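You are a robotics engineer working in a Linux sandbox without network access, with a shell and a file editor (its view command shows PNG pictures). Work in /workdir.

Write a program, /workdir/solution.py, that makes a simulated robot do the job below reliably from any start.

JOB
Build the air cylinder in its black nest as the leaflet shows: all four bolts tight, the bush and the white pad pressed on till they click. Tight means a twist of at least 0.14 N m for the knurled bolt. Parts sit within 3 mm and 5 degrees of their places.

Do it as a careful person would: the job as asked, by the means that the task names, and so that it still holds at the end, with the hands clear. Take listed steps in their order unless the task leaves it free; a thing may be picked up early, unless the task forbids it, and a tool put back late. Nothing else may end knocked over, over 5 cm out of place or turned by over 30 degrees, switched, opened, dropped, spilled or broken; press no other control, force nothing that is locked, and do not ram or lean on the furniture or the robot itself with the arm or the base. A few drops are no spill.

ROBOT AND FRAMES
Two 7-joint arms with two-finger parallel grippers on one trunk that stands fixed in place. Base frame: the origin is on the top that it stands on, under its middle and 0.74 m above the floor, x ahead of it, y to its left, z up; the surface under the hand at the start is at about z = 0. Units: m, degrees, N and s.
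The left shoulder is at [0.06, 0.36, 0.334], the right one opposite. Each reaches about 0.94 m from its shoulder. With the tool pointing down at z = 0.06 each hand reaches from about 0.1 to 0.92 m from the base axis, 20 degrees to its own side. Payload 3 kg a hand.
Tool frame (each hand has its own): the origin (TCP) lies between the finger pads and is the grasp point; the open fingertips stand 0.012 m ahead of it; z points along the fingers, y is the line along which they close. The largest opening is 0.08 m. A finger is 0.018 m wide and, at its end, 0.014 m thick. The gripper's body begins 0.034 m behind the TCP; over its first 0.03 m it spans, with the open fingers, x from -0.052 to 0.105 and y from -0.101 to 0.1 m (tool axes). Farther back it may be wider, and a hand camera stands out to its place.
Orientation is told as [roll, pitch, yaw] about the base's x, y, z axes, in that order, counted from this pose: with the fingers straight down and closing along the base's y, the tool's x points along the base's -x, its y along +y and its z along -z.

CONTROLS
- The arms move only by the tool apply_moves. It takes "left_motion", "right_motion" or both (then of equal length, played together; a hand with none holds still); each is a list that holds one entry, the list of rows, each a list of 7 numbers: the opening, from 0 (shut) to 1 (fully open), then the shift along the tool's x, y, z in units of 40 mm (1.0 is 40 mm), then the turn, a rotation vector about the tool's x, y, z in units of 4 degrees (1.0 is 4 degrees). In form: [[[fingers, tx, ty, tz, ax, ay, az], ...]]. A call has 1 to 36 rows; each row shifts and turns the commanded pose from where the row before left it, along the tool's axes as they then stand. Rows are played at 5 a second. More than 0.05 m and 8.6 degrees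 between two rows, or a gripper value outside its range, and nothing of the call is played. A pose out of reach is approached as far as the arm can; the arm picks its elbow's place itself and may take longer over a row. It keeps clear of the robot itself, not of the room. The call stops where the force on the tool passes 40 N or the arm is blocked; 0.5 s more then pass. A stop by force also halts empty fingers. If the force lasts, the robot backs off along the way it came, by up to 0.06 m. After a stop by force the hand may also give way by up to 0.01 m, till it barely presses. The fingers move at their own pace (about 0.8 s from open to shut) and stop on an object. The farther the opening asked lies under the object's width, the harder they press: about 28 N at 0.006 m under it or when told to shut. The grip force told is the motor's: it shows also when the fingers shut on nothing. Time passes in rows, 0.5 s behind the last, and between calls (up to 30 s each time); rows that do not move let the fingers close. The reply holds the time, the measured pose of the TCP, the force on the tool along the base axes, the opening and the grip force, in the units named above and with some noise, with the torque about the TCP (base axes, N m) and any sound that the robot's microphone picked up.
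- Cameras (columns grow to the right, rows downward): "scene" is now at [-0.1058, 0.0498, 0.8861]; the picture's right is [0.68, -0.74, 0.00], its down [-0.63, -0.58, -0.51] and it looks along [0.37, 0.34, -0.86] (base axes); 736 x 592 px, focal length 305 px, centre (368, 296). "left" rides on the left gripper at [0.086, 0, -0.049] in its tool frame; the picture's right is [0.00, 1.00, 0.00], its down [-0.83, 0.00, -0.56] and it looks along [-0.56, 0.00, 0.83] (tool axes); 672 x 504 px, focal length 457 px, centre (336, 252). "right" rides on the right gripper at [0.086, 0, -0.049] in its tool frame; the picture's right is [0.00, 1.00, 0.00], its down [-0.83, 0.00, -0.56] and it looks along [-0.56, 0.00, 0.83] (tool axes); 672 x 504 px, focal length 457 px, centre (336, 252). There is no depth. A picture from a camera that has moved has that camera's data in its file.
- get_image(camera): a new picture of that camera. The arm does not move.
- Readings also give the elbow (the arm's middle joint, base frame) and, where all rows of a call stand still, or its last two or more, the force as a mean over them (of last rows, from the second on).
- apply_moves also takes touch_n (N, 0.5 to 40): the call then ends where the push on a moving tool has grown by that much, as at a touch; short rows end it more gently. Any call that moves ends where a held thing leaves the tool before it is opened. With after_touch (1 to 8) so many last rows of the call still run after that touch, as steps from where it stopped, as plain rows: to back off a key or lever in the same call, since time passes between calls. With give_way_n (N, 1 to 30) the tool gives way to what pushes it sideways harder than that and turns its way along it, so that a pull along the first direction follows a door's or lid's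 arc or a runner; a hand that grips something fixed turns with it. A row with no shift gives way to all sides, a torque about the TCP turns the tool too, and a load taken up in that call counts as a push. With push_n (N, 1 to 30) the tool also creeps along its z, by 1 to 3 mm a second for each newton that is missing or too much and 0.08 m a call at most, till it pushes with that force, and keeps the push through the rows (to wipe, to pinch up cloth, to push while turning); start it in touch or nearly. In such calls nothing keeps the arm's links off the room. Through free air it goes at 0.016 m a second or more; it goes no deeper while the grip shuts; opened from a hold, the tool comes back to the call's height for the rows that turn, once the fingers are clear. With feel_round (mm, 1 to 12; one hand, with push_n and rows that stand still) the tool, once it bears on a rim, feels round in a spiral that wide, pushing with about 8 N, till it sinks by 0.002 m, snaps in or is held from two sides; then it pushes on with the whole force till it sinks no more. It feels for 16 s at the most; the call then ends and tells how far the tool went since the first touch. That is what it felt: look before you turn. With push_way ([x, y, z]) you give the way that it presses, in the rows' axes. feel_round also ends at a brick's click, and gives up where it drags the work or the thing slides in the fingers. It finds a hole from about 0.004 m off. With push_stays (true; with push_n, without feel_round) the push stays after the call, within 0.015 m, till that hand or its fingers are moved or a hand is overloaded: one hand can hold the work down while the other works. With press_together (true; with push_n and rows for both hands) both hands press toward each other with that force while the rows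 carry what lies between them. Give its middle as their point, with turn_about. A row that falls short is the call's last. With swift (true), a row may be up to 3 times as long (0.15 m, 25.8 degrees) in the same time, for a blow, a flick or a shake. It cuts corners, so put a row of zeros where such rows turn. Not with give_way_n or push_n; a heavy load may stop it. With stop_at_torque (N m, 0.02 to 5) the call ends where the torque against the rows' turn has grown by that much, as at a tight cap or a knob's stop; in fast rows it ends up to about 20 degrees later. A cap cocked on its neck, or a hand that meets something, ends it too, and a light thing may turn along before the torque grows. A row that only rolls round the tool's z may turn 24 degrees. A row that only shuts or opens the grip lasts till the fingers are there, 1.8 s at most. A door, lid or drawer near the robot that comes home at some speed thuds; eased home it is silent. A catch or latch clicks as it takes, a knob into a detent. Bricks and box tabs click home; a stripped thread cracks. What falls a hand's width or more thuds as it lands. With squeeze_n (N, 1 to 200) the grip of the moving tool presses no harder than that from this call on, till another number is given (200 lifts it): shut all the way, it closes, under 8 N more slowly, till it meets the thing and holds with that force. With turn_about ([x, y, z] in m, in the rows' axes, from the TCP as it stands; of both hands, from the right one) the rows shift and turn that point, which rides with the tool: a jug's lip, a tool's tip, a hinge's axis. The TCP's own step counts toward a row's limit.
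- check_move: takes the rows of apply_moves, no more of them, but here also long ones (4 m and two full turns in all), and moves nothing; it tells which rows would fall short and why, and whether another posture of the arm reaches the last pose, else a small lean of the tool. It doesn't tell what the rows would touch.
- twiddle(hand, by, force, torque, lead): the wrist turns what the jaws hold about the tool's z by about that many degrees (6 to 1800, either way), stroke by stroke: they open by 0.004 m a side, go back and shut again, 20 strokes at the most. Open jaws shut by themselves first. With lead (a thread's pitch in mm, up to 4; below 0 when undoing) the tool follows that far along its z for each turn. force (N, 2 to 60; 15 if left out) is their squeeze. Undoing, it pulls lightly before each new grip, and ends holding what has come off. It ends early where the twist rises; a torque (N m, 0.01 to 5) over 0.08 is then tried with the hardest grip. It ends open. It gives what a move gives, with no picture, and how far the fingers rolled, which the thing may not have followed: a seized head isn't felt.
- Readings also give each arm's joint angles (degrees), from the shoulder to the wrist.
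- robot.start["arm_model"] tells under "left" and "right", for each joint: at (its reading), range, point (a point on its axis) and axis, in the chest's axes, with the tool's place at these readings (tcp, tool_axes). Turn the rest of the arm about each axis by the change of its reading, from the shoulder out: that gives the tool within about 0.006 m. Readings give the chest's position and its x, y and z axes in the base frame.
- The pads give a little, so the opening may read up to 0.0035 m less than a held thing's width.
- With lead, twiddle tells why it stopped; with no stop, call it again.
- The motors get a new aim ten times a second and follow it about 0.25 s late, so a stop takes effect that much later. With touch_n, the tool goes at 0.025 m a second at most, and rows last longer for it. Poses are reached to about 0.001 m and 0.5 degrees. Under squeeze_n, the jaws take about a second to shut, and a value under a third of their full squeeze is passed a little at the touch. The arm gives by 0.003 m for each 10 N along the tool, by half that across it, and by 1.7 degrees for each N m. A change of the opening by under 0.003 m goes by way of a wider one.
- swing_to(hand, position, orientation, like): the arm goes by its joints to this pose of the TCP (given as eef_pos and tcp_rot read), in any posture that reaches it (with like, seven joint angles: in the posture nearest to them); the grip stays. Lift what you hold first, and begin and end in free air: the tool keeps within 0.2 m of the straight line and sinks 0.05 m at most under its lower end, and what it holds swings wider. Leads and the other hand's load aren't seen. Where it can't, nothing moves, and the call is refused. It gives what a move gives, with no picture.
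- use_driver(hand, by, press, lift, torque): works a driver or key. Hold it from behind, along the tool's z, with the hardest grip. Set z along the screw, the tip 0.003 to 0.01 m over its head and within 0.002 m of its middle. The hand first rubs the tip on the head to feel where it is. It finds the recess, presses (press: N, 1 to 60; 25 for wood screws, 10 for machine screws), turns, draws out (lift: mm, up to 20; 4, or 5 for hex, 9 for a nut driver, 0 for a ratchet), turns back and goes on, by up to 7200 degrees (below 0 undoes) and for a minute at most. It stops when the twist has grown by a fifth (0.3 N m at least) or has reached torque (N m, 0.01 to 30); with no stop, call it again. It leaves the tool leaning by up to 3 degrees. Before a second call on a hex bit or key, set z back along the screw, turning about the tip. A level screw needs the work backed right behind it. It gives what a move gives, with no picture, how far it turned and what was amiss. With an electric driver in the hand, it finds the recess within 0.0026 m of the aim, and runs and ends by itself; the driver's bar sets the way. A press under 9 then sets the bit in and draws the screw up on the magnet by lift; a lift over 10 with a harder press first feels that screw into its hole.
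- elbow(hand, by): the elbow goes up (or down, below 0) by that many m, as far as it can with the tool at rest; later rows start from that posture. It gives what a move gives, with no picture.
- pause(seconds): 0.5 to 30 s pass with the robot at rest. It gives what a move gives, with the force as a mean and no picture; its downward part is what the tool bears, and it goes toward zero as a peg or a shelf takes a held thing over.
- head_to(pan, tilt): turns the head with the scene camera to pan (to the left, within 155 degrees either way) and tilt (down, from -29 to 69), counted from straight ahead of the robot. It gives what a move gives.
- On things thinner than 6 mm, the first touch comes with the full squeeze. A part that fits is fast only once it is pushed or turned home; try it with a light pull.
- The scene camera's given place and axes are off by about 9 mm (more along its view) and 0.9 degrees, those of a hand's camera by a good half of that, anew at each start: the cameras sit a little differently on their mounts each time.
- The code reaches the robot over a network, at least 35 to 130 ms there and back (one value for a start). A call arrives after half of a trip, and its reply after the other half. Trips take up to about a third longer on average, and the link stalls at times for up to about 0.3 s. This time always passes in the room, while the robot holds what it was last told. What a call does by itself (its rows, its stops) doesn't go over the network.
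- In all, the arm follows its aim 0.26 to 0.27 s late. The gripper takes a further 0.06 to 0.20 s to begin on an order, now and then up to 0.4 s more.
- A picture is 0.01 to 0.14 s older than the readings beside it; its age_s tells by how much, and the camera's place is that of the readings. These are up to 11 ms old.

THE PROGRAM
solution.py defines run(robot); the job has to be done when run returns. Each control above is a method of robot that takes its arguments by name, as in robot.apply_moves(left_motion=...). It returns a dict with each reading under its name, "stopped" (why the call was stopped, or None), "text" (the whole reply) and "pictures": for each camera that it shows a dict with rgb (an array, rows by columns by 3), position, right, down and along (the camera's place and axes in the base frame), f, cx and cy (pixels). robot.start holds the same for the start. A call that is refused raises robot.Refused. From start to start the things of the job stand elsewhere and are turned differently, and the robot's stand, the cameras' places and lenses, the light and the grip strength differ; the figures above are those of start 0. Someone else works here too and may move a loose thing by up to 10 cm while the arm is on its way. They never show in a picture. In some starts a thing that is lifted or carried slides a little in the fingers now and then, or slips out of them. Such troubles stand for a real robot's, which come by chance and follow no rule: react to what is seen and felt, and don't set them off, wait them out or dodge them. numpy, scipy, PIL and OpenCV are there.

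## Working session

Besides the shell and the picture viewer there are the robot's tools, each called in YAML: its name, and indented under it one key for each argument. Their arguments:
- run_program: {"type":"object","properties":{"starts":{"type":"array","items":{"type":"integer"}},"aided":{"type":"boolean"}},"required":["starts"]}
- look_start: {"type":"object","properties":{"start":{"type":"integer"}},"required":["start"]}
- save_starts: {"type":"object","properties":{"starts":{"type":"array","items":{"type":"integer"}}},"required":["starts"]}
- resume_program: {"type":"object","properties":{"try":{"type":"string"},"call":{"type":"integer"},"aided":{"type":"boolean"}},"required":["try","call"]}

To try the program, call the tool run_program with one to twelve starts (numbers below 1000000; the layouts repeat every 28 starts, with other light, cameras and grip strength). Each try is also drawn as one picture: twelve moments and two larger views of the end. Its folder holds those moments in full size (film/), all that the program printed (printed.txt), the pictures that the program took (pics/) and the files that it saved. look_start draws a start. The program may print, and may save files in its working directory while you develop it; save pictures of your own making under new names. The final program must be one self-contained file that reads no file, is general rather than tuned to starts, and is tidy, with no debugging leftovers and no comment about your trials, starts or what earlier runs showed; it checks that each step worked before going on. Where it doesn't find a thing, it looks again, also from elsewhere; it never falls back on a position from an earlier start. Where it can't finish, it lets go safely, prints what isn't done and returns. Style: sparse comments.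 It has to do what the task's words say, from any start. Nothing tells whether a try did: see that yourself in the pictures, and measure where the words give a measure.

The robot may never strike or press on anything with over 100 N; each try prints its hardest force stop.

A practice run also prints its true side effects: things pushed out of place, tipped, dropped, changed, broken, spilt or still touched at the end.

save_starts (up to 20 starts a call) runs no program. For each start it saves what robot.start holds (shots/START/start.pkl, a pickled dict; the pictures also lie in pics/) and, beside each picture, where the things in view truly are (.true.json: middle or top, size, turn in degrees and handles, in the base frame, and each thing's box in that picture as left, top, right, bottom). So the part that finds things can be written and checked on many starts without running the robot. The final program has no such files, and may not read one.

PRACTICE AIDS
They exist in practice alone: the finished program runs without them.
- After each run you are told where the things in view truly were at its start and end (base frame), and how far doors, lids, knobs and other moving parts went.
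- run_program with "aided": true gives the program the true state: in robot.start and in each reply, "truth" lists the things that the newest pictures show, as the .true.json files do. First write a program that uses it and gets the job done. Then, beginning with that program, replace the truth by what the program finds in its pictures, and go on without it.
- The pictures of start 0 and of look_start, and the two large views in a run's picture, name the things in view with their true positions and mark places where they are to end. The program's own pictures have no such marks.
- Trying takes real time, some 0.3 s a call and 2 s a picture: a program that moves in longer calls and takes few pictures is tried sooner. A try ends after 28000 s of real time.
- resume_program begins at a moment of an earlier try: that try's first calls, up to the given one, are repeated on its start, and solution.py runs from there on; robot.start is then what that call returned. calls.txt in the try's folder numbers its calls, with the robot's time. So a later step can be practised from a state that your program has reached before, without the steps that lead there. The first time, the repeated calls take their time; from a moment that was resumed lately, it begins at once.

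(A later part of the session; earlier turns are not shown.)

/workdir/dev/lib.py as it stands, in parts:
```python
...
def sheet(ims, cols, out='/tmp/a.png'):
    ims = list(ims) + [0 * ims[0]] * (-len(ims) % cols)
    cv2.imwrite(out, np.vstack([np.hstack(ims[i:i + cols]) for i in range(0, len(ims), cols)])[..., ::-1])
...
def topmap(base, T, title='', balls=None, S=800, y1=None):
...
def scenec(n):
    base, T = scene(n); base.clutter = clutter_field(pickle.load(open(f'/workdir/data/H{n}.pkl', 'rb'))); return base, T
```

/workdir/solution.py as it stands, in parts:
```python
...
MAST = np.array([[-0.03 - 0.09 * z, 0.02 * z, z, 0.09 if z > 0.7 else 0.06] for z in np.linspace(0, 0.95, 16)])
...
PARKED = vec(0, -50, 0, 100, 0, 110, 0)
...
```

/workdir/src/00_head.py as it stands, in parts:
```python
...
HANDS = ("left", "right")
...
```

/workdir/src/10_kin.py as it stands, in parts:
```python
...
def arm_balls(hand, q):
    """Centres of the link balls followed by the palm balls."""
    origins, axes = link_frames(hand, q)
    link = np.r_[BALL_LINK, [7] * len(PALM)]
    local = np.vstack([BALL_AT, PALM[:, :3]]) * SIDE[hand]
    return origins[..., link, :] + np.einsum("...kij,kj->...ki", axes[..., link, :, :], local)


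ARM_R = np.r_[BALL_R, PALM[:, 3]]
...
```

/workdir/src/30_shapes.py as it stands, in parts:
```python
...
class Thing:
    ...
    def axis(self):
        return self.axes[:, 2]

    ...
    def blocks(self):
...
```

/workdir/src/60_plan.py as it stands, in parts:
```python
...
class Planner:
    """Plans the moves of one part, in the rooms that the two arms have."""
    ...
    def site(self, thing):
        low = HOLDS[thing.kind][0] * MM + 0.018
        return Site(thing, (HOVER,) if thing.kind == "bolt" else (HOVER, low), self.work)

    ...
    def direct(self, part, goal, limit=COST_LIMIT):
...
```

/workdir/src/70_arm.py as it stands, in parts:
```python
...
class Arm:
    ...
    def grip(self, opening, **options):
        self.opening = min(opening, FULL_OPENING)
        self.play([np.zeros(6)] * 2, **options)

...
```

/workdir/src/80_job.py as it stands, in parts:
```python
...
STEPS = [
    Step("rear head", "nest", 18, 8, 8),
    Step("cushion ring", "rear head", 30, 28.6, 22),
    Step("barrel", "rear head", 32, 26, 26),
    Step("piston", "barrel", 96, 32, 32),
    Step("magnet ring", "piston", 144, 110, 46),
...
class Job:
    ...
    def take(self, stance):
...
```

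```bash
cd /workdir; cat dev/hook.py dev/dry.py dev/lib.py dev/sub.py dev/clut.py
```

```text
# ======== development hooks
import pickle, time, traceback, sys, os
np.set_printoptions(suppress=True, precision=1, linewidth=200)
_log = open('log.txt', 'w'); _rec = open('rec.pkl', 'wb'); _N = [0]; _V = [0]; _last = {}
def LOG(*a): print(*a, file=_log, flush=True)
def REC(*a): pickle.dump(a, _rec); _rec.flush()
def _t(t): return (t.kind, t.at.copy(), t.axes.copy())
def _s(t): return f'{t.kind} {t.at*1000} yaw {t.yaw:.1f} lean {np.degrees(t.axis[:2])}'
class Proxy:
    def __init__(s, r): s.r = r; s.start = r.start; s.Refused = r.Refused
    def __getattr__(s, name):
        def f(**k):
            _N[0] += 1
            try: rep = getattr(s.r, name)(**k)
            except s.r.Refused as e: LOG(_N[0], name, 'REFUSED', e, k.get('like') and np.round(k['like'])); raise
            h = k.get('hand') or k.get('camera') or ('left' if 'left_motion' in k else 'right' if 'right_motion' in k else None)
            if name == 'get_image': _last['truth'] = rep.get('truth'); return rep
            if not h: return rep
            std = ('stop', 'stopped', 'text', 'clock', 'pictures', 'truth', 'chest', 'head pan', 'left', 'right')
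            extra = {a: b for a, b in rep.items() if not a.startswith(std)}
            q = np.array(rep[h + '_joint angles']); rows = k.pop(h + '_motion', None)
            arg = f"dq {np.abs(q - k['like']).max():.0f}" if name == 'swing_to' else str({a: np.round(np.float64(b), 2).tolist() for a, b in k.items() if a != 'hand'})[1:-1]
            if rows: r = np.array(rows[0]); arg += f' o{r[-1,0]*80:.0f} d{r[:,1:4].sum(0)*40} r{r[:,4:].sum(0)*4}'
            LOG(f"  {_N[0]} {rep['clock']:.0f}s {name[:5]} {h[0]} {arg} -> {np.array(rep[h+'_eef_pos'])*1000} {np.array(rep[h+'_tcp_rot'])} F{np.array(rep[h+'_force'])} T{np.array(rep[h+'_ft_torque'])*100} w{rep[h+'_width']*1000:.1f} q{q.round().astype(int)}", (rep['stopped'] or '')[:110], extra or '')
            return rep
        return f
_view0 = View.__init__
def _view(s, picture, lens, opening, balls):
    _view0(s, picture, lens, opening, balls); s.id = _N[0]
    REC('view', s.id, dict(picture, rgb=cv2.imencode('.png', s.rgb)[1]), lens.copy(), opening, balls, _last.get('truth'))
View.__init__ = _view
_fit0 = fit
def fit(thing, views, doubts, others=(), **k):
    r = _fit0(thing, views, doubts, others, **k)
    if len(views) < 5 and thing.kind != 'pads':
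        REC('fit', _t(thing), [v.id for v in views], doubts, [_t(o) for o in others], _t(r[0]), r[1], sys._getframe(1).f_code.co_name)
        tr = [t for t in _last.get('truth') or [] if t['name'].endswith(thing.kind)]
        tr = min(tr, key=lambda t: norm(t['centre'] - r[0].middle)) if tr else None
        LOG('fit', sys._getframe(1).f_code.co_name, [v.id for v in views], _s(r[0]), 'moved', (r[0].at - thing.at) * 1000, f'c {r[1]:.2f}', f"TRUE {np.array(tr['centre'])*1000} z{tr['foot_top_z']} yaw {tr['yaw']} tilt {tr['tilt']}" if tr else '')
    return r
def _trace(name):
    f0 = getattr(Job, name)
    def f(s, *a, **k):
        LOG('>>', name, *[_s(x) if isinstance(x, Thing) else f'stance {x.thing.kind} {x.hand} rise {x.rise*1000:.0f} {x.at*1000} {Rotation.from_matrix(x.axes @ DOWN).as_euler("xyz", degrees=True)} q{x.posture.round()} cost {x.cost:.1f}' if isinstance(x, Stance) else x.name if isinstance(x, Step) else x if isinstance(x, str) else '' for x in a])
        try: return f0(s, *a, **k)
        except Trouble as e: LOG('!! TROUBLE in', name, e); raise
    setattr(Job, name, f)
for _n in ('take', 'put', 'set_down', 'tighten', 'search', 'press', 'verify', 'drag', 'nudge'):
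    if hasattr(Job, _n): _trace(_n)
def _dump(job):
    b = job.base
    return dict(base=(b.left_wall, b.front_wall, [_t(l) for l in b.leaflets], np.float16(b.clutter)), lists={k: [_t(t) for t in getattr(job, k)] for k in ('fixtures', 'loose', 'lost')}, built={k: _t(t) for k, t in job.built.items()},
                arms={h: (a.lens, a.bias, a.opening) for h, a in job.arms.items()}, calls=_N[0])
_do0, _survey0, _run0 = Job.do, Job.survey, run
def _do(s, step):
    k = STEPS.index(step)
    if k < _last.get('from', 0): return
    pickle.dump(_dump(s), open(f'state{k}.pkl', 'wb')); LOG(f'==== step {k} {step.kind} after call {_N[0]} real {time.time() - _last["t0"]:.0f} cpu {time.process_time():.0f}')
    if k > UNTIL: raise SystemExit
    return _do0(s, step)
def _survey(s):
    if not RESUME:
        _survey0(s); REC('lens', {h: a.lens for h, a in s.arms.items()}); LOG('lens', *[a.lens * [1e3, 1e3, 1e3, 10, 10, 10] for a in s.arms.values()]); return
    d = pickle.load(open(f'/workdir/runs/{RESUME[0]}/state{RESUME[1]}.pkl', 'rb')); _last['from'] = RESUME[1]; _N[0] = d['calls']
    b = d['base']; s.base = Room(b[0], b[1], tuple(Thing(*l) for l in b[2]), clutter=np.float32(b[3])); s.built = {k: Thing(*t) for k, t in d['built'].items()}
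    for k, l in d['lists'].items(): setattr(s, k, [Thing(*t) for t in l])
    for h, a in s.arms.items(): a.lens, a.bias, a.opening = d['arms'][h]
Job.do, Job.survey = _do, _survey
def run(robot):
    _last['t0'] = time.time()
    try: _run0(Proxy(robot))
    except SystemExit: pass
    except Exception: LOG(traceback.format_exc()); print(traceback.format_exc()[-300:])
    LOG('END real', time.time() - _last['t0'])

_go0 = Arm.go
def _go(s, at, axes=None, **k):
    r = _go0(s, at, axes, **k)
    LOG('    err', (s.at - at) * 1000, turn_of(s.axes @ s.aim_axes.T), *(['foot', s.load.at * 1000] if s.held else []))
    return r
Arm.go = _go
# kinematic dry run of the planner and path finder
exec(open('/workdir/dev/lib.py').read())
class Fake:
    class Refused(Exception): pass
    def __init__(s): s.start={}; s.n=0; [s.start.update(s.rep(h,PARKED)) for h in HANDS]
    def rep(s,h,q):
        p,R=tool_pose(h,vec(q)); return {h+'_joint angles':vec(q),h+'_eef_pos':p,h+'_tcp_rot':Rotation.from_matrix(R@DOWN).as_euler('xyz',degrees=True),h+'_width':.06,'stopped':None}
    def swing_to(s,hand,like,**k): s.n+=1; return s.rep(hand,like)
for n in map(int,sys.argv[1:]):
    base,T=scenec(n); base.left_wall+=.005; f=Fake(); job=Job(f); job.base=base; job.built={'nest':T[0]}; job.fixtures=[T[-1]]; job.loose=T[1:-1]; out=[]; t0=time.time(); tp=0
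    for step in STEPS:
        for _ in range(5):
            try: t1=time.time(); m=job.plan(step); tp+=time.time()-t1
            except Trouble: out.append('NONE-'+step.kind); job.loose.remove([t for t in job.loose if t.kind==step.kind][0]); break
            arm=job.arms[m.take.hand]; final=m.put.thing.at[2]>0; p=round(np.degrees(np.arcsin(m.take.grip.held.axis[0])))
            s=f"{arm.hand[0]}{p or ''}:{m.take.cost:.0f}/{m.put.cost:.0f}"
            try: job.swing(arm.hand,m.take.posture)
            except Trouble: s+='NOPATH1'; arm.readings.update(f.rep(arm.hand,m.take.posture))
            job.loose.remove(m.take.thing); arm.held=m.take.grip.held
            try: job.swing(arm.hand,m.put.posture)
            except Trouble: s+='NOPATH2'; arm.readings.update(f.rep(arm.hand,m.put.posture))
            arm.held=None; out.append(s if final else f'[{m.take.thing.kind[:4]} {s}]')
            if final: break
            job.loose.append(m.put.thing)
        job.built[step.name]=job.place_of(step,step.seat)
    print(n,*out,'swings',f.n,'cpu',round(tp),round(time.time()-t0-tp),flush=True)
import glob, pickle, time, sys
for _f in sorted(glob.glob('/workdir/src/*.py')): exec(compile(open(_f).read(), _f, 'exec'))
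np.set_printoptions(suppress=True, precision=2, linewidth=170)
NAMES = {'cylinder barrel': 'barrel', 'return spring': 'spring', 'guide bush': 'bush', 'knurled bolt': 'bolt', 'clamp pad': 'pad'}
def rot_of(r, h): return Rotation.from_euler('xyz', r[h + '_tcp_rot'], degrees=True).as_matrix() @ DOWN
_a = np.radians(34.09)
MOUNT0 = np.array([[0, 1, 0], [-np.cos(_a), 0, -np.sin(_a)], [-np.sin(_a), 0, np.cos(_a)]]).T
def truth_things(tl):
    out = []
    for t in tl:
        k = NAMES.get(t['name'], t['name'])
        if k not in SHAPES: continue
        c = np.array(t['centre']); yaw = t['yaw']
        if k == 'rear head': yaw = yaw + 90; c = c + rz(yaw) @ vec(.0075, 0, 0)
        th = standing(k, c, yaw, t['foot_top_z'][0])
        if not any(o.kind == k and norm(o.at - th.at) < .01 for o in out): out.append(th)
    return out
def load(n):
    st, S = pickle.load(open(f'/workdir/data/s{n}.pkl', 'rb'))
    lenses = {h: np.zeros(6) for h in HANDS}; views = []; tl = list(st['truth'])
    for h, p, t, r in S:
        o = HANDS[h == 'left']
        balls = np.vstack([MAST, np.c_[arm_balls(h, np.array(r[h + '_joint angles'])), ARM_R][:len(BALL_R)], np.c_[arm_balls(o, PARKED), ARM_R]])
        v = View(p, lenses[h], r[h + '_width'], balls); v.hand = h; views.append(v); tl += t
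    for h in HANDS:
        b = np.mean([v.tcp - r[h + '_eef_pos'] for v, (g, p, t, r) in zip(views, S) if g == h], 0)
        for v in views:
            if v.hand == h: v.tcp -= b; v.given_at -= b
    return st, views, lenses, truth_things(tl), tl
def crop(view, things, others=(), size=400, pad=1.3, draw=True, centre=None, half=None, gam=.6):
    c = view.project(things[0].middle if centre is None else centre); h = (half or things[0].size * pad) * view.f / ((things[0].middle - view.eye) @ view.axes[:, 2])
    g = np.linspace(-h, h, size); uv = np.stack(np.meshgrid(c[0] - g, c[1] - g), -1)
    im = view.sample(view.rgb, uv, cv2.INTER_CUBIC); im = np.uint8(255 * (im / 255) ** gam)
    if draw:
        for t in things:
            for p in (c + h - Edges(t, view, [o for o in [*others, *things] if o is not t], 0).pixels) / (2 * h) * (size - 1):
                cv2.circle(im, tuple(np.int32(p * 16)), 12, (255, 0, 255), -1, cv2.LINE_AA, 4)
    return im
def sheet(ims, cols, out='/tmp/a.png'):
    ims = list(ims) + [0 * ims[0]] * (-len(ims) % cols)
    cv2.imwrite(out, np.vstack([np.hstack(ims[i:i + cols]) for i in range(0, len(ims), cols)])[..., ::-1])
def label(im, s):
    im = np.ascontiguousarray(im); cv2.putText(im, str(s), (3, 12), 0, .42, (255, 255, 0), 1); return im
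def loadc(n):
    st, views, lenses, things, tl = load(n)
    for h, l in pickle.load(open(f'/workdir/data/cal{n}.pkl', 'rb')).items(): lenses[h][:] = l
    return st, views, lenses, things, tl
def scene(n):
    o = pickle.load(open(f'/workdir/data/det{n}.pkl', 'rb')); T = [standing(k, at, yaw, at[2]) for k, at, yaw in o['known']]
    nest = [t for t in T if t.kind == 'nest'][0]; leaf = min([t for t in T if t.kind == 'leaflet'], key=lambda t: abs(t.at[1] - nest.at[1]))
    T = [t for t in T if t.kind != 'leaflet']; B = np.array([t.at for t in T if t.kind == 'bolt']); d = np.linalg.svd(B - B.mean(0))[2][0]
    T.append(standing('bolt block', B.mean(0), np.degrees(np.arctan2(d[1], d[0]))))
    return Room(o['w'] - .003, leaf.at[0] + LEAFLET_DEPTH, (leaf,)), T
assert np.allclose(MOUNT0, CAMERA_AXES)
def rec(run):
    V, F, L = {}, [], None
    f = open(f'/workdir/runs/{run}/rec.pkl', 'rb')
    while True:
        try: a = pickle.load(f)
        except Exception: break
        if a[0] == 'view': V[a[1]] = a
        elif a[0] == 'fit': F.append(dict(thing=Thing(*a[1]), ids=a[2], doubts=a[3], others=[Thing(*o) for o in a[4]], res=Thing(*a[5]), c=a[6], caller=a[7]))
        elif a[0] == 'lens': L = a[1]
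    class Lazy(dict):
        def __missing__(s, i):
            a = V[i]; v = View(dict(a[2], rgb=cv2.imdecode(a[2]['rgb'], 1)), a[3], a[4], a[5]); v.id = i; v.truth = a[6]; s[i] = v; return v
    Z = Lazy(); Z.ids = list(V); Z.raw = V
    return Z, F, L
def topmap(base, T, title='', balls=None, S=800, y1=None):
    y1 = y1 or base.left_wall + .04
    P = grid((-.08, .6), (y1 - .78, y1), 1 / S)[::-1, ::-1]; im = np.full(P.shape, 235, np.uint8)
    im[P[..., 1] > base.left_wall] = (60, 110, 60)
    im[replace(base, left_wall=9, clutter=None, blocks=(), balls=()).gap(P[..., None, :], 0) < 0] = (200, 200, 255)
    if base.clutter is not None: im[Room(9, 9, clutter=base.clutter, balls=()).gap(P[..., None, :], 0) < 0] = (255, 200, 200)
    im[block_gaps(ARM_FEET, P).min(-1) < 0] = 170
    px = lambda p: (int((y1 - p[1]) * S), int((.6 - p[0]) * S))
    for t in sorted(T, key=lambda t: t.top[2]):
        im[block_gaps(t.blocks(), P).min(-1) < 0] = (int(min(255, t.top[2] * 2000)), 60, 160)
    for t in T:
        if 'bolt' not in t.kind: cv2.putText(im, t.kind[:4], (px(t.at)[0] - 12, px(t.at)[1] - int(t.shape.radius * S * .8) - 3), 0, .4, (0, 0, 0), 1)
    for b in balls if balls is not None else (): cv2.circle(im, px(b), int(b[3] * S), (0, 150, 0), 1)
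    cv2.putText(im, str(title), (40, 20), 0, .6, (0, 0, 0), 2); return im
def scenec(n):
    base, T = scene(n); base.clutter = clutter_field(pickle.load(open(f'/workdir/data/H{n}.pkl', 'rb'))); return base, T
def sub(p,*pairs):
    p='/workdir/'+p; s=open(p).read()
    for a,b in zip(pairs[::2],pairs[1::2]):
        assert a in s,a
        s=s.replace(a,b)
    open(p,'w').write(s)
def cut(p,a,b,new):
    p='/workdir/'+p; s=open(p).read(); i=s.index(a); j=s.index(b,i) if b else len(s)
    open(p,'w').write(s[:i]+new+s[j:])
exec(open('/workdir/dev/lib.py').read())
ims=[]
for n in range(28):
    st, views, lenses, things, tl = loadc(n); room,T=scene(n); t0=time.time()
    feet=[block(SHOULDER*SIDE[h]-vec(.04,0,0),.1,(.045,.01),.085) for h in HANDS]
    H=clutter_heights(views,replace(room,blocks=[b for t in T for b in t.blocks()])); F=clutter_field(H)
    pickle.dump(H,open(f'/workdir/data/H{n}.pkl','wb'))
    im=cv2.applyColorMap(np.uint8(np.sqrt(H/.28)*255),cv2.COLORMAP_TURBO)[...,::-1]*(H>0)[...,None]
    im=cv2.resize(np.uint8(im),None,fx=2,fy=2,interpolation=0)
    for t in T: cv2.circle(im,tuple(np.int32((t.at-FIELD_FROM)[1::-1]/VOXEL*2+1)),1,(255,255,255),-1)
    ims.append(label(im[160:10:-1,320:60:-1],n))
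print(time.time()-t0); sheet(ims,6)
```

View /workdir/dev/leaflet.png

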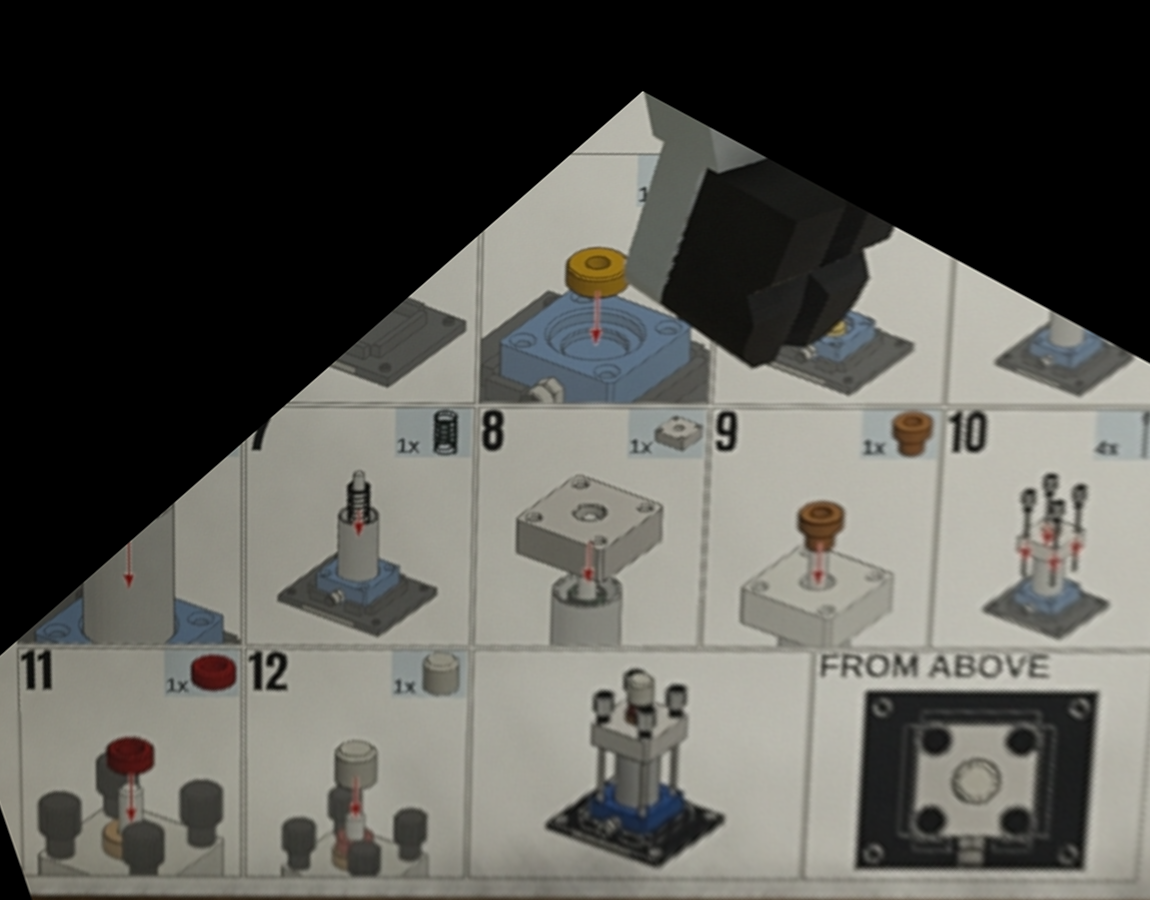

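```bash
cd /workdir; export OMP_NUM_THREADS=1; time python dev/clut.py; ls runs | tail -30; ls runs/020_start112
```

```text
0.427112340927124
014_start120
014_start121
014_start122
014_start123
014_start124
015_start123
015_start125
015_start126
015_start127
015_start128
015_start129
015_start130
015_start132
015_start133
015_start134
015_start135
015_start136
016_start137
016_start139
017_start112
017_start121
018_start121
019_start112
020_start112
020_start113
020_start118
020_start121
021_start112
022_start112
023_start121
calls.txt
film
film.png
log.txt
pics
printed.txt
rec.pkl
solution.py
state0.pkl
state1.pkl
state10.pkl
state11.pkl
state2.pkl
state3.pkl
state4.pkl
state5.pkl
state6.pkl
state7.pkl
state8.pkl
state9.pkl
real	0m13.770s
user	0m13.055s
sys	0m0.503s
```

View /tmp/a.png

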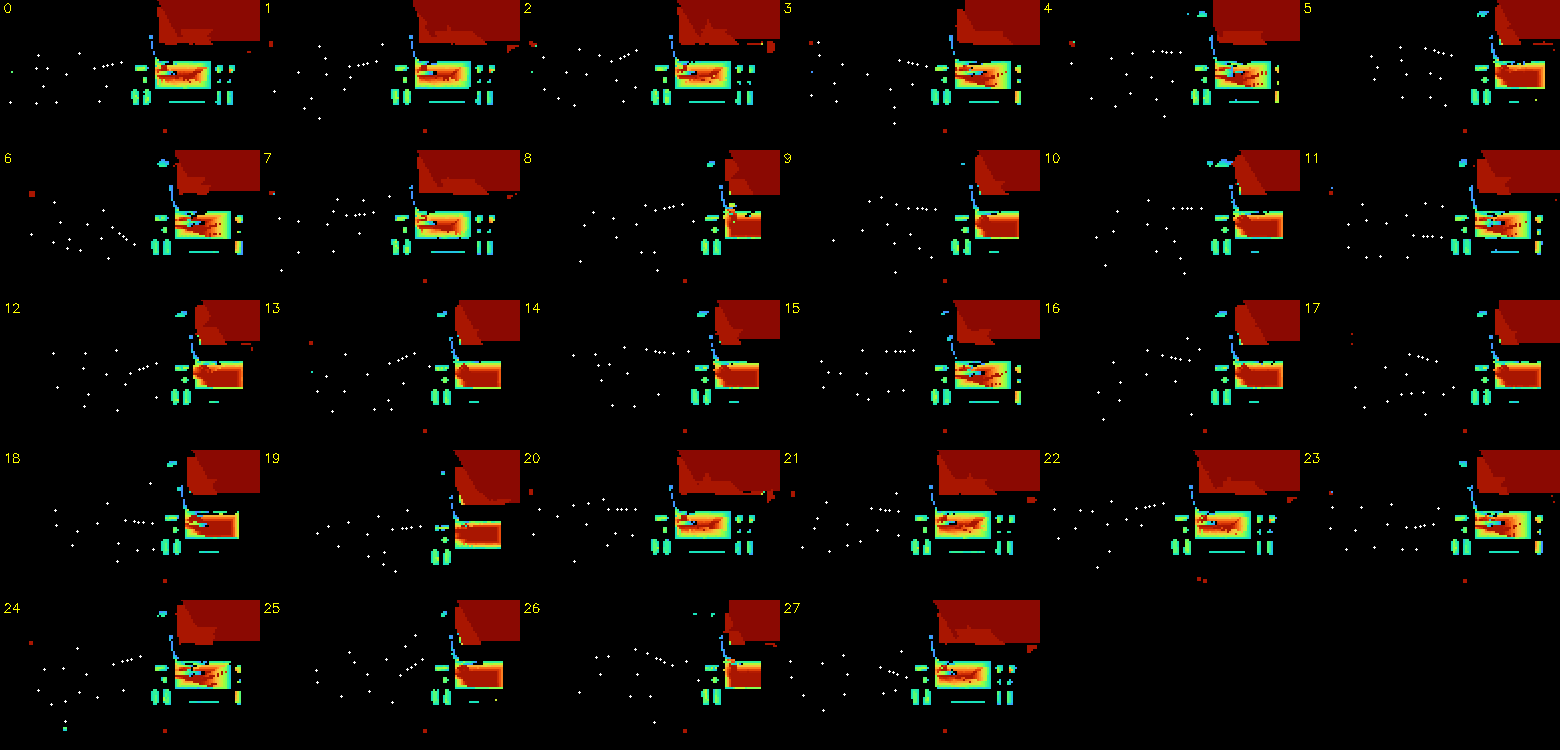

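```bash
cd /workdir; export OMP_NUM_THREADS=1; (timeout 560 python dev/dry.py $(seq 0 13) > /tmp/d1.txt 2>&1 &  timeout 560 python dev/dry.py $(seq 14 27) > /tmp/d2.txt 2>&1; wait); cat /tmp/d1.txt /tmp/d2.txt
```

```text
0 l:3/2 l6:0/2 l18:0/0 l18:0/0 l-18:2/0 l18:0/1 l42:1/1 l18:1/0 l12:0/0 r-18:0/1 l12:0/1 l18:0/1 r-24:2/0 r-24:1/0 swings 131 cpu 34 4
1 [rear l-6:1/0] l:1/3 l6:2/2 r24:1/1 l18:0/0 l30:1/0 l-18:1/1 l30:0/1 l18:0/0 l12:0/0 r-18:0/1 l12:0/1 l18:0/1 l-12:3/1 r24:1/1 swings 191 cpu 41 4
2 l42:2/1 l6:3/2 l-18:0/0 l18:1/0 l18:1/0 l18:1/1 l42:1/1 l18:0/0 l12:0/0 r-18:0/1 l12:0/1 l18:0/1 l30:1/0 l24:0/0 swings 130 cpu 36 1
3 l:1/2 l-6:2/2 l-24:2/0 l42:0/0 NONE-magnet ring l-24:0/1 r-18:0/2 r-24:1/0 r-6:0/0 r:0/1 r:0/0 r-6:0/0 r-12:0/0 r:0/0 swings 116 cpu 28 13
4 NONE-rear head r-6:2/0 r:0/0 l24:0/0 l30:1/0 r:0/1 r-12:0/2 l-24:4/0 r-6:0/0 r:0/1 r:0/0 r-6:0/0 r:0/0 r-12:0/0 swings 150 cpu 25 3
5 [rear r-18:1/0] r6:0/1 [barr r:0/0] r:1/0 r:0/0 r:0/0 r18:0/0 l24:0/1 r12:0/2 r12:1/0 r:0/0 r:0/0 r:0/0 r:0/0 r:1/0 r:0/0 swings 167 cpu 19 2
6 l-12:2/2 l-6:5/2 r-30:1/0 l-18:1/1 l-18:2/1 l42:1/0 NONE-front head r-18:1/0 r-6:0/0 r:0/1 r:0/0 r-6:0/0 l24:1/0 r:2/0 swings 199 cpu 34 6
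7 l-18:1/2 l-6:2/2 l-18:0/1 l-18:0/0 l6:1/2 l18:1/1 r-24:0/2 r-24:1/0 l12:0/0 r-18:0/1 l12:0/1 l18:0/1 l-12:3/1 NONE-pad swings 180 cpu 38 9
8 r12:1/0 NONE-cushion ring r:0/0 l12:0/1 l-18:2/0 r:0/1 r30:1/1 r6:0/0 r:0/0 r:0/0 r:0/0 r:0/0 r:0/0 r12:1/0 swings 108 cpu 14 5
9 r:1/0 r:0/0 r:0/0 r:0/0 r:2/0 l-24:2/1 r-18:3/2 r:1/0 r:0/0 r:0/0 r:0/0 r:0/0 r18:0/0 r:0/0 swings 121 cpu 16 1
10 r:2/1 [cush l42:6/2] r:0/0 r-18:1/0 r:0/0 l-18:2/0 r18:0/1 r12:0/2 r:1/0 r:0/0 r:0/0 r:0/0 r:0/0 r:1/0 r:0/0 swings 173 cpu 26 4
11 l-12:2/2 [barr l36:4/0] [barr l30:0/0] [barr l30:0/0] [barr l30:0/0] [barr l30:0/0] l30:0/0 l30:1/0 l18:1/1 r:0/1 l30:2/1 r:0/0 r-6:0/0 r:0/1 r:0/0 r-6:0/0 r-12:1/0 r:0/0 swings 165 cpu 73 3
12 l-12:2/3 NONE-cushion ring r12:0/0 r-12:0/0 r-18:1/0 l-30:2/1 r-12:0/2 r6:0/0 r:0/0 r:0/0 r:0/0 r:0/0 r:1/0 r:1/0 swings 147 cpu 20 11
13 l:0/2 r-6:1/0 l24:0/0 r-18:1/0 NONE-magnet ring l-18:2/1 r12:0/2 r6:1/0 r:0/0 r:0/0 r:0/0 r:0/0 r:0/0 r-6:0/0 swings 155 cpu 22 20
14 NONE-rear head r:2/0 r:0/0 r-24:0/0 l-24:6/0 r12:0/1 r-12:0/2 r:1/0 r:0/0 r:0/0 r:0/0 r:0/0 r:0/0 r12:1/0 swings 117 cpu 21 5
15 l:2/2 l:2/2 r:1/0 l24:1/0 r-18:2/0 r24:2/1 l36:1/1 l24:1/0 r-6:0/0 r:0/1 r:0/0 r-6:0/0 l24:0/0 r:0/0 swings 180 cpu 29 2
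16 l-12:1/2 l-6:4/2 r-30:1/1 r:0/0 NONE-magnet ring r-12:0/1 r30:1/1 r:0/0 r:0/0 r:0/0 r:0/0 r:0/0 l30:2/0 r:0/0 swings 128 cpu 17 17
17 [rear l36:2/1] r12:0/2 l-6:7/2 r:0/0 r:1/0 r6:0/0 r-30:1/0 r-12:0/2 r:0/0 r:0/0 r:0/0 r:0/0 r:0/0 r:0/0 r:1/0 swings 156 cpu 21 3
18 l:1/2 l6:3/2 r:0/0 r:0/0 r12:1/0 l24:0/1 r-12:0/2 r:0/0 r:0/0 r:0/0 r:0/0 r:1/0 r:1/0 r:0/0 swings 152 cpu 18 3
19 r30:3/2 r:0/0 r:0/0 r-18:1/0 l-24:3/1 r-24:1/1 r-12:1/2 r:1/1 r:0/0 r:0/0 r:0/0 r-6:0/1 r:1/0 r-6:1/0 swings 146 cpu 23 2
20 l:0/2 l6:3/2 l-18:1/0 l-18:0/0 NONE-magnet ring l18:0/1 l42:1/1 r-24:1/0 l12:0/0 r-18:0/1 l12:0/1 l18:0/1 l30:1/0 l12:2/1 swings 157 cpu 34 10
21 l30:1/0 l6:3/2 l-18:0/0 l18:1/0 l-18:1/0 l18:0/1 l18:0/2 r-24:0/0 l12:0/0 r-18:0/1 l12:0/1 l18:0/1 l12:3/1 r24:0/1 swings 178 cpu 39 2
22 l:1/2 l-6:1/2 l54:0/0 l-12:0/1 l-18:3/0 l18:0/1 l24:0/2 l:3/3 l12:0/0 r-18:0/1 l18:0/0 l18:0/1 r-24:1/0 l18:0/0 swings 170 cpu 43 3
23 l30:1/1 l-6:3/2 l-30:2/0 l-24:2/0 r:1/0 l30:1/1 l30:1/1 r:1/0 r-6:0/0 r:0/1 r:0/0 r-6:0/0 r6:4/0 r:0/0 swings 161 cpu 28 6
24 r:3/1 r:0/0 l60:3/0 l24:0/0 l36:2/0 l30:1/1 l30:0/1 l-18:3/1 r-6:0/0 r:0/1 r:0/0 r-6:0/0 l24:6/0 l24:2/0 swings 171 cpu 42 2
25 r-24:1/2 r-6:1/0 r:0/0 r:1/0 l30:1/0 l42:1/0 r12:0/2 r-12:1/0 r:0/0 r:0/0 r:0/0 r:0/0 r-6:1/0 r:1/0 swings 125 cpu 17 1
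26 r-6:3/0 r:1/0 l12:0/1 r-48:1/0 NONE-magnet ring r-6:0/1 r30:1/1 r-6:1/0 r:0/0 r:0/0 r:0/0 r:0/0 r:0/0 r18:0/0 swings 125 cpu 16 10
27 l-6:1/3 [cush l-24:3/2] l6:1/2 l18:0/0 l-18:1/0 l18:2/0 r-24:2/1 l12:2/3 r24:2/1 l12:0/0 r-18:0/1 l18:0/0 l18:0/1 l18:0/0 l30:1/0 swings 199 cpu 51 4
```

```bash
cd /workdir; export OMP_NUM_THREADS=1; cat > dev/why.py <<'E'
exec(open('/workdir/dev/lib.py').read())
ims=[]
for n,kind in [(3,'magnet ring'),(4,'rear head'),(6,'front head'),(7,'pad'),(8,'cushion ring'),(12,'cushion ring'),(13,'magnet ring'),(14,'rear head'),(16,'magnet ring'),(20,'magnet ring'),(26,'magnet ring'),(11,'cushion ring')]:
    base,T=scenec(n); base.left_wall+=.005
    order=[s.kind for s in STEPS]; k=order.index(kind)
    T=[t for t in T if t.kind not in order[:k]]; part=[t for t in T if t.kind==kind][0]
    def tr(base,others):
        rooms={h:replace(base,blocks=[b for t in others for b in t.blocks()],balls=np.vstack([MAST,np.c_[arm_balls(HANDS[h=='left'],PARKED),ARM_R+.01]])) for h in HANDS}
        P=Planner(rooms,T[0].blocks()); m=P.direct(part,P.site(part),60)
        return m and (m.take.hand[0],round(np.degrees(np.arcsin(m.take.grip.held.axis[0]))),round(m.take.cost,1))
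    O=[t for t in T[1:] if t is not part]
    print(n,kind,(part.at*1000).round(),'wall',round(base.left_wall*1000),'leaf',(base.leaflets[0].at*1000).round(),'all',tr(base,O),'noclut',tr(replace(base,clutter=None),O),'noleaf',tr(replace(base,leaflets=()),O),'noparts',tr(base,[t for t in O if 'bolt' in t.kind]),'nobolt',tr(base,[t for t in O if 'bolt' not in t.kind]),'nowall',tr(replace(base,left_wall=2),O),flush=True)
    ims.append(cv2.resize(topmap(base,T,f'{n} {kind}'),None,fx=.62,fy=.62,interpolation=cv2.INTER_AREA))
sheet(ims,4)
E
python dev/why.py
```

```text
3 magnet ring [490. 606.   0.] wall 700 leaf [478. 345.   0.] all None noclut ('l', 6, np.float64(2.1)) noleaf None noparts None nobolt None nowall None
4 rear head [385. 643.   0.] wall 696 leaf [495. 401.   0.] all None noclut ('l', -24, np.float64(1.9)) noleaf None noparts None nobolt None nowall ('l', 0, np.float64(0.4))
6 front head [395. 281.   0.] wall 696 leaf [492. 399.   0.] all ('r', 0, np.float64(0.2)) noclut ('r', 0, np.float64(0.2)) noleaf ('r', 0, np.float64(0.2)) noparts ('r', 0, np.float64(0.2)) nobolt ('r', 0, np.float64(0.2)) nowall ('r', 0, np.float64(0.2))
7 pad [391. 435.   0.] wall 796 leaf [498. 505.   0.] all ('l', 24, np.float64(0.3)) noclut ('l', 24, np.float64(0.3)) noleaf ('l', 24, np.float64(0.3)) noparts ('l', 24, np.float64(0.3)) nobolt ('l', 12, np.float64(0.3)) nowall ('l', 24, np.float64(0.3))
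8 cushion ring [141. 498.   0.] wall 546 leaf [478. 283.   0.] all None noclut None noleaf None noparts None nobolt None nowall ('l', -12, np.float64(3.0))
12 cushion ring [168. 376.   0.] wall 598 leaf [497. 321.   0.] all None noclut None noleaf None noparts None nobolt None nowall None
13 magnet ring [141. 437.   0.] wall 596 leaf [497. 278.   0.] all None noclut None noleaf None noparts None nobolt None nowall None
14 rear head [425. 531.   0.] wall 594 leaf [501. 304.   0.] all None noclut None noleaf None noparts None nobolt None nowall ('l', 0, np.float64(0.2))
16 magnet ring [104. 484.   0.] wall 596 leaf [495. 311.   0.] all None noclut None noleaf None noparts None nobolt None nowall ('l', -18, np.float64(3.9))
20 magnet ring [452. 381.   0.] wall 798 leaf [497. 512.  -0.] all None noclut None noleaf ('l', -18, np.float64(1.2)) noparts None nobolt ('l', 0, np.float64(0.3)) nowall None
26 magnet ring [452. 221.   0.] wall 544 leaf [493. 226.   0.] all ('r', 42, np.float64(1.6)) noclut ('r', 42, np.float64(1.6)) noleaf ('r', -18, np.float64(0.3)) noparts ('r', 42, np.float64(1.6)) nobolt ('r', -6, np.float64(0.2)) nowall ('r', 42, np.float64(1.6))
11 cushion ring [167. 399.   0.] wall 696 leaf [482. 380.   0.] all None noclut None noleaf None noparts ('l', -24, np.float64(6.6)) nobolt None nowall None
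```

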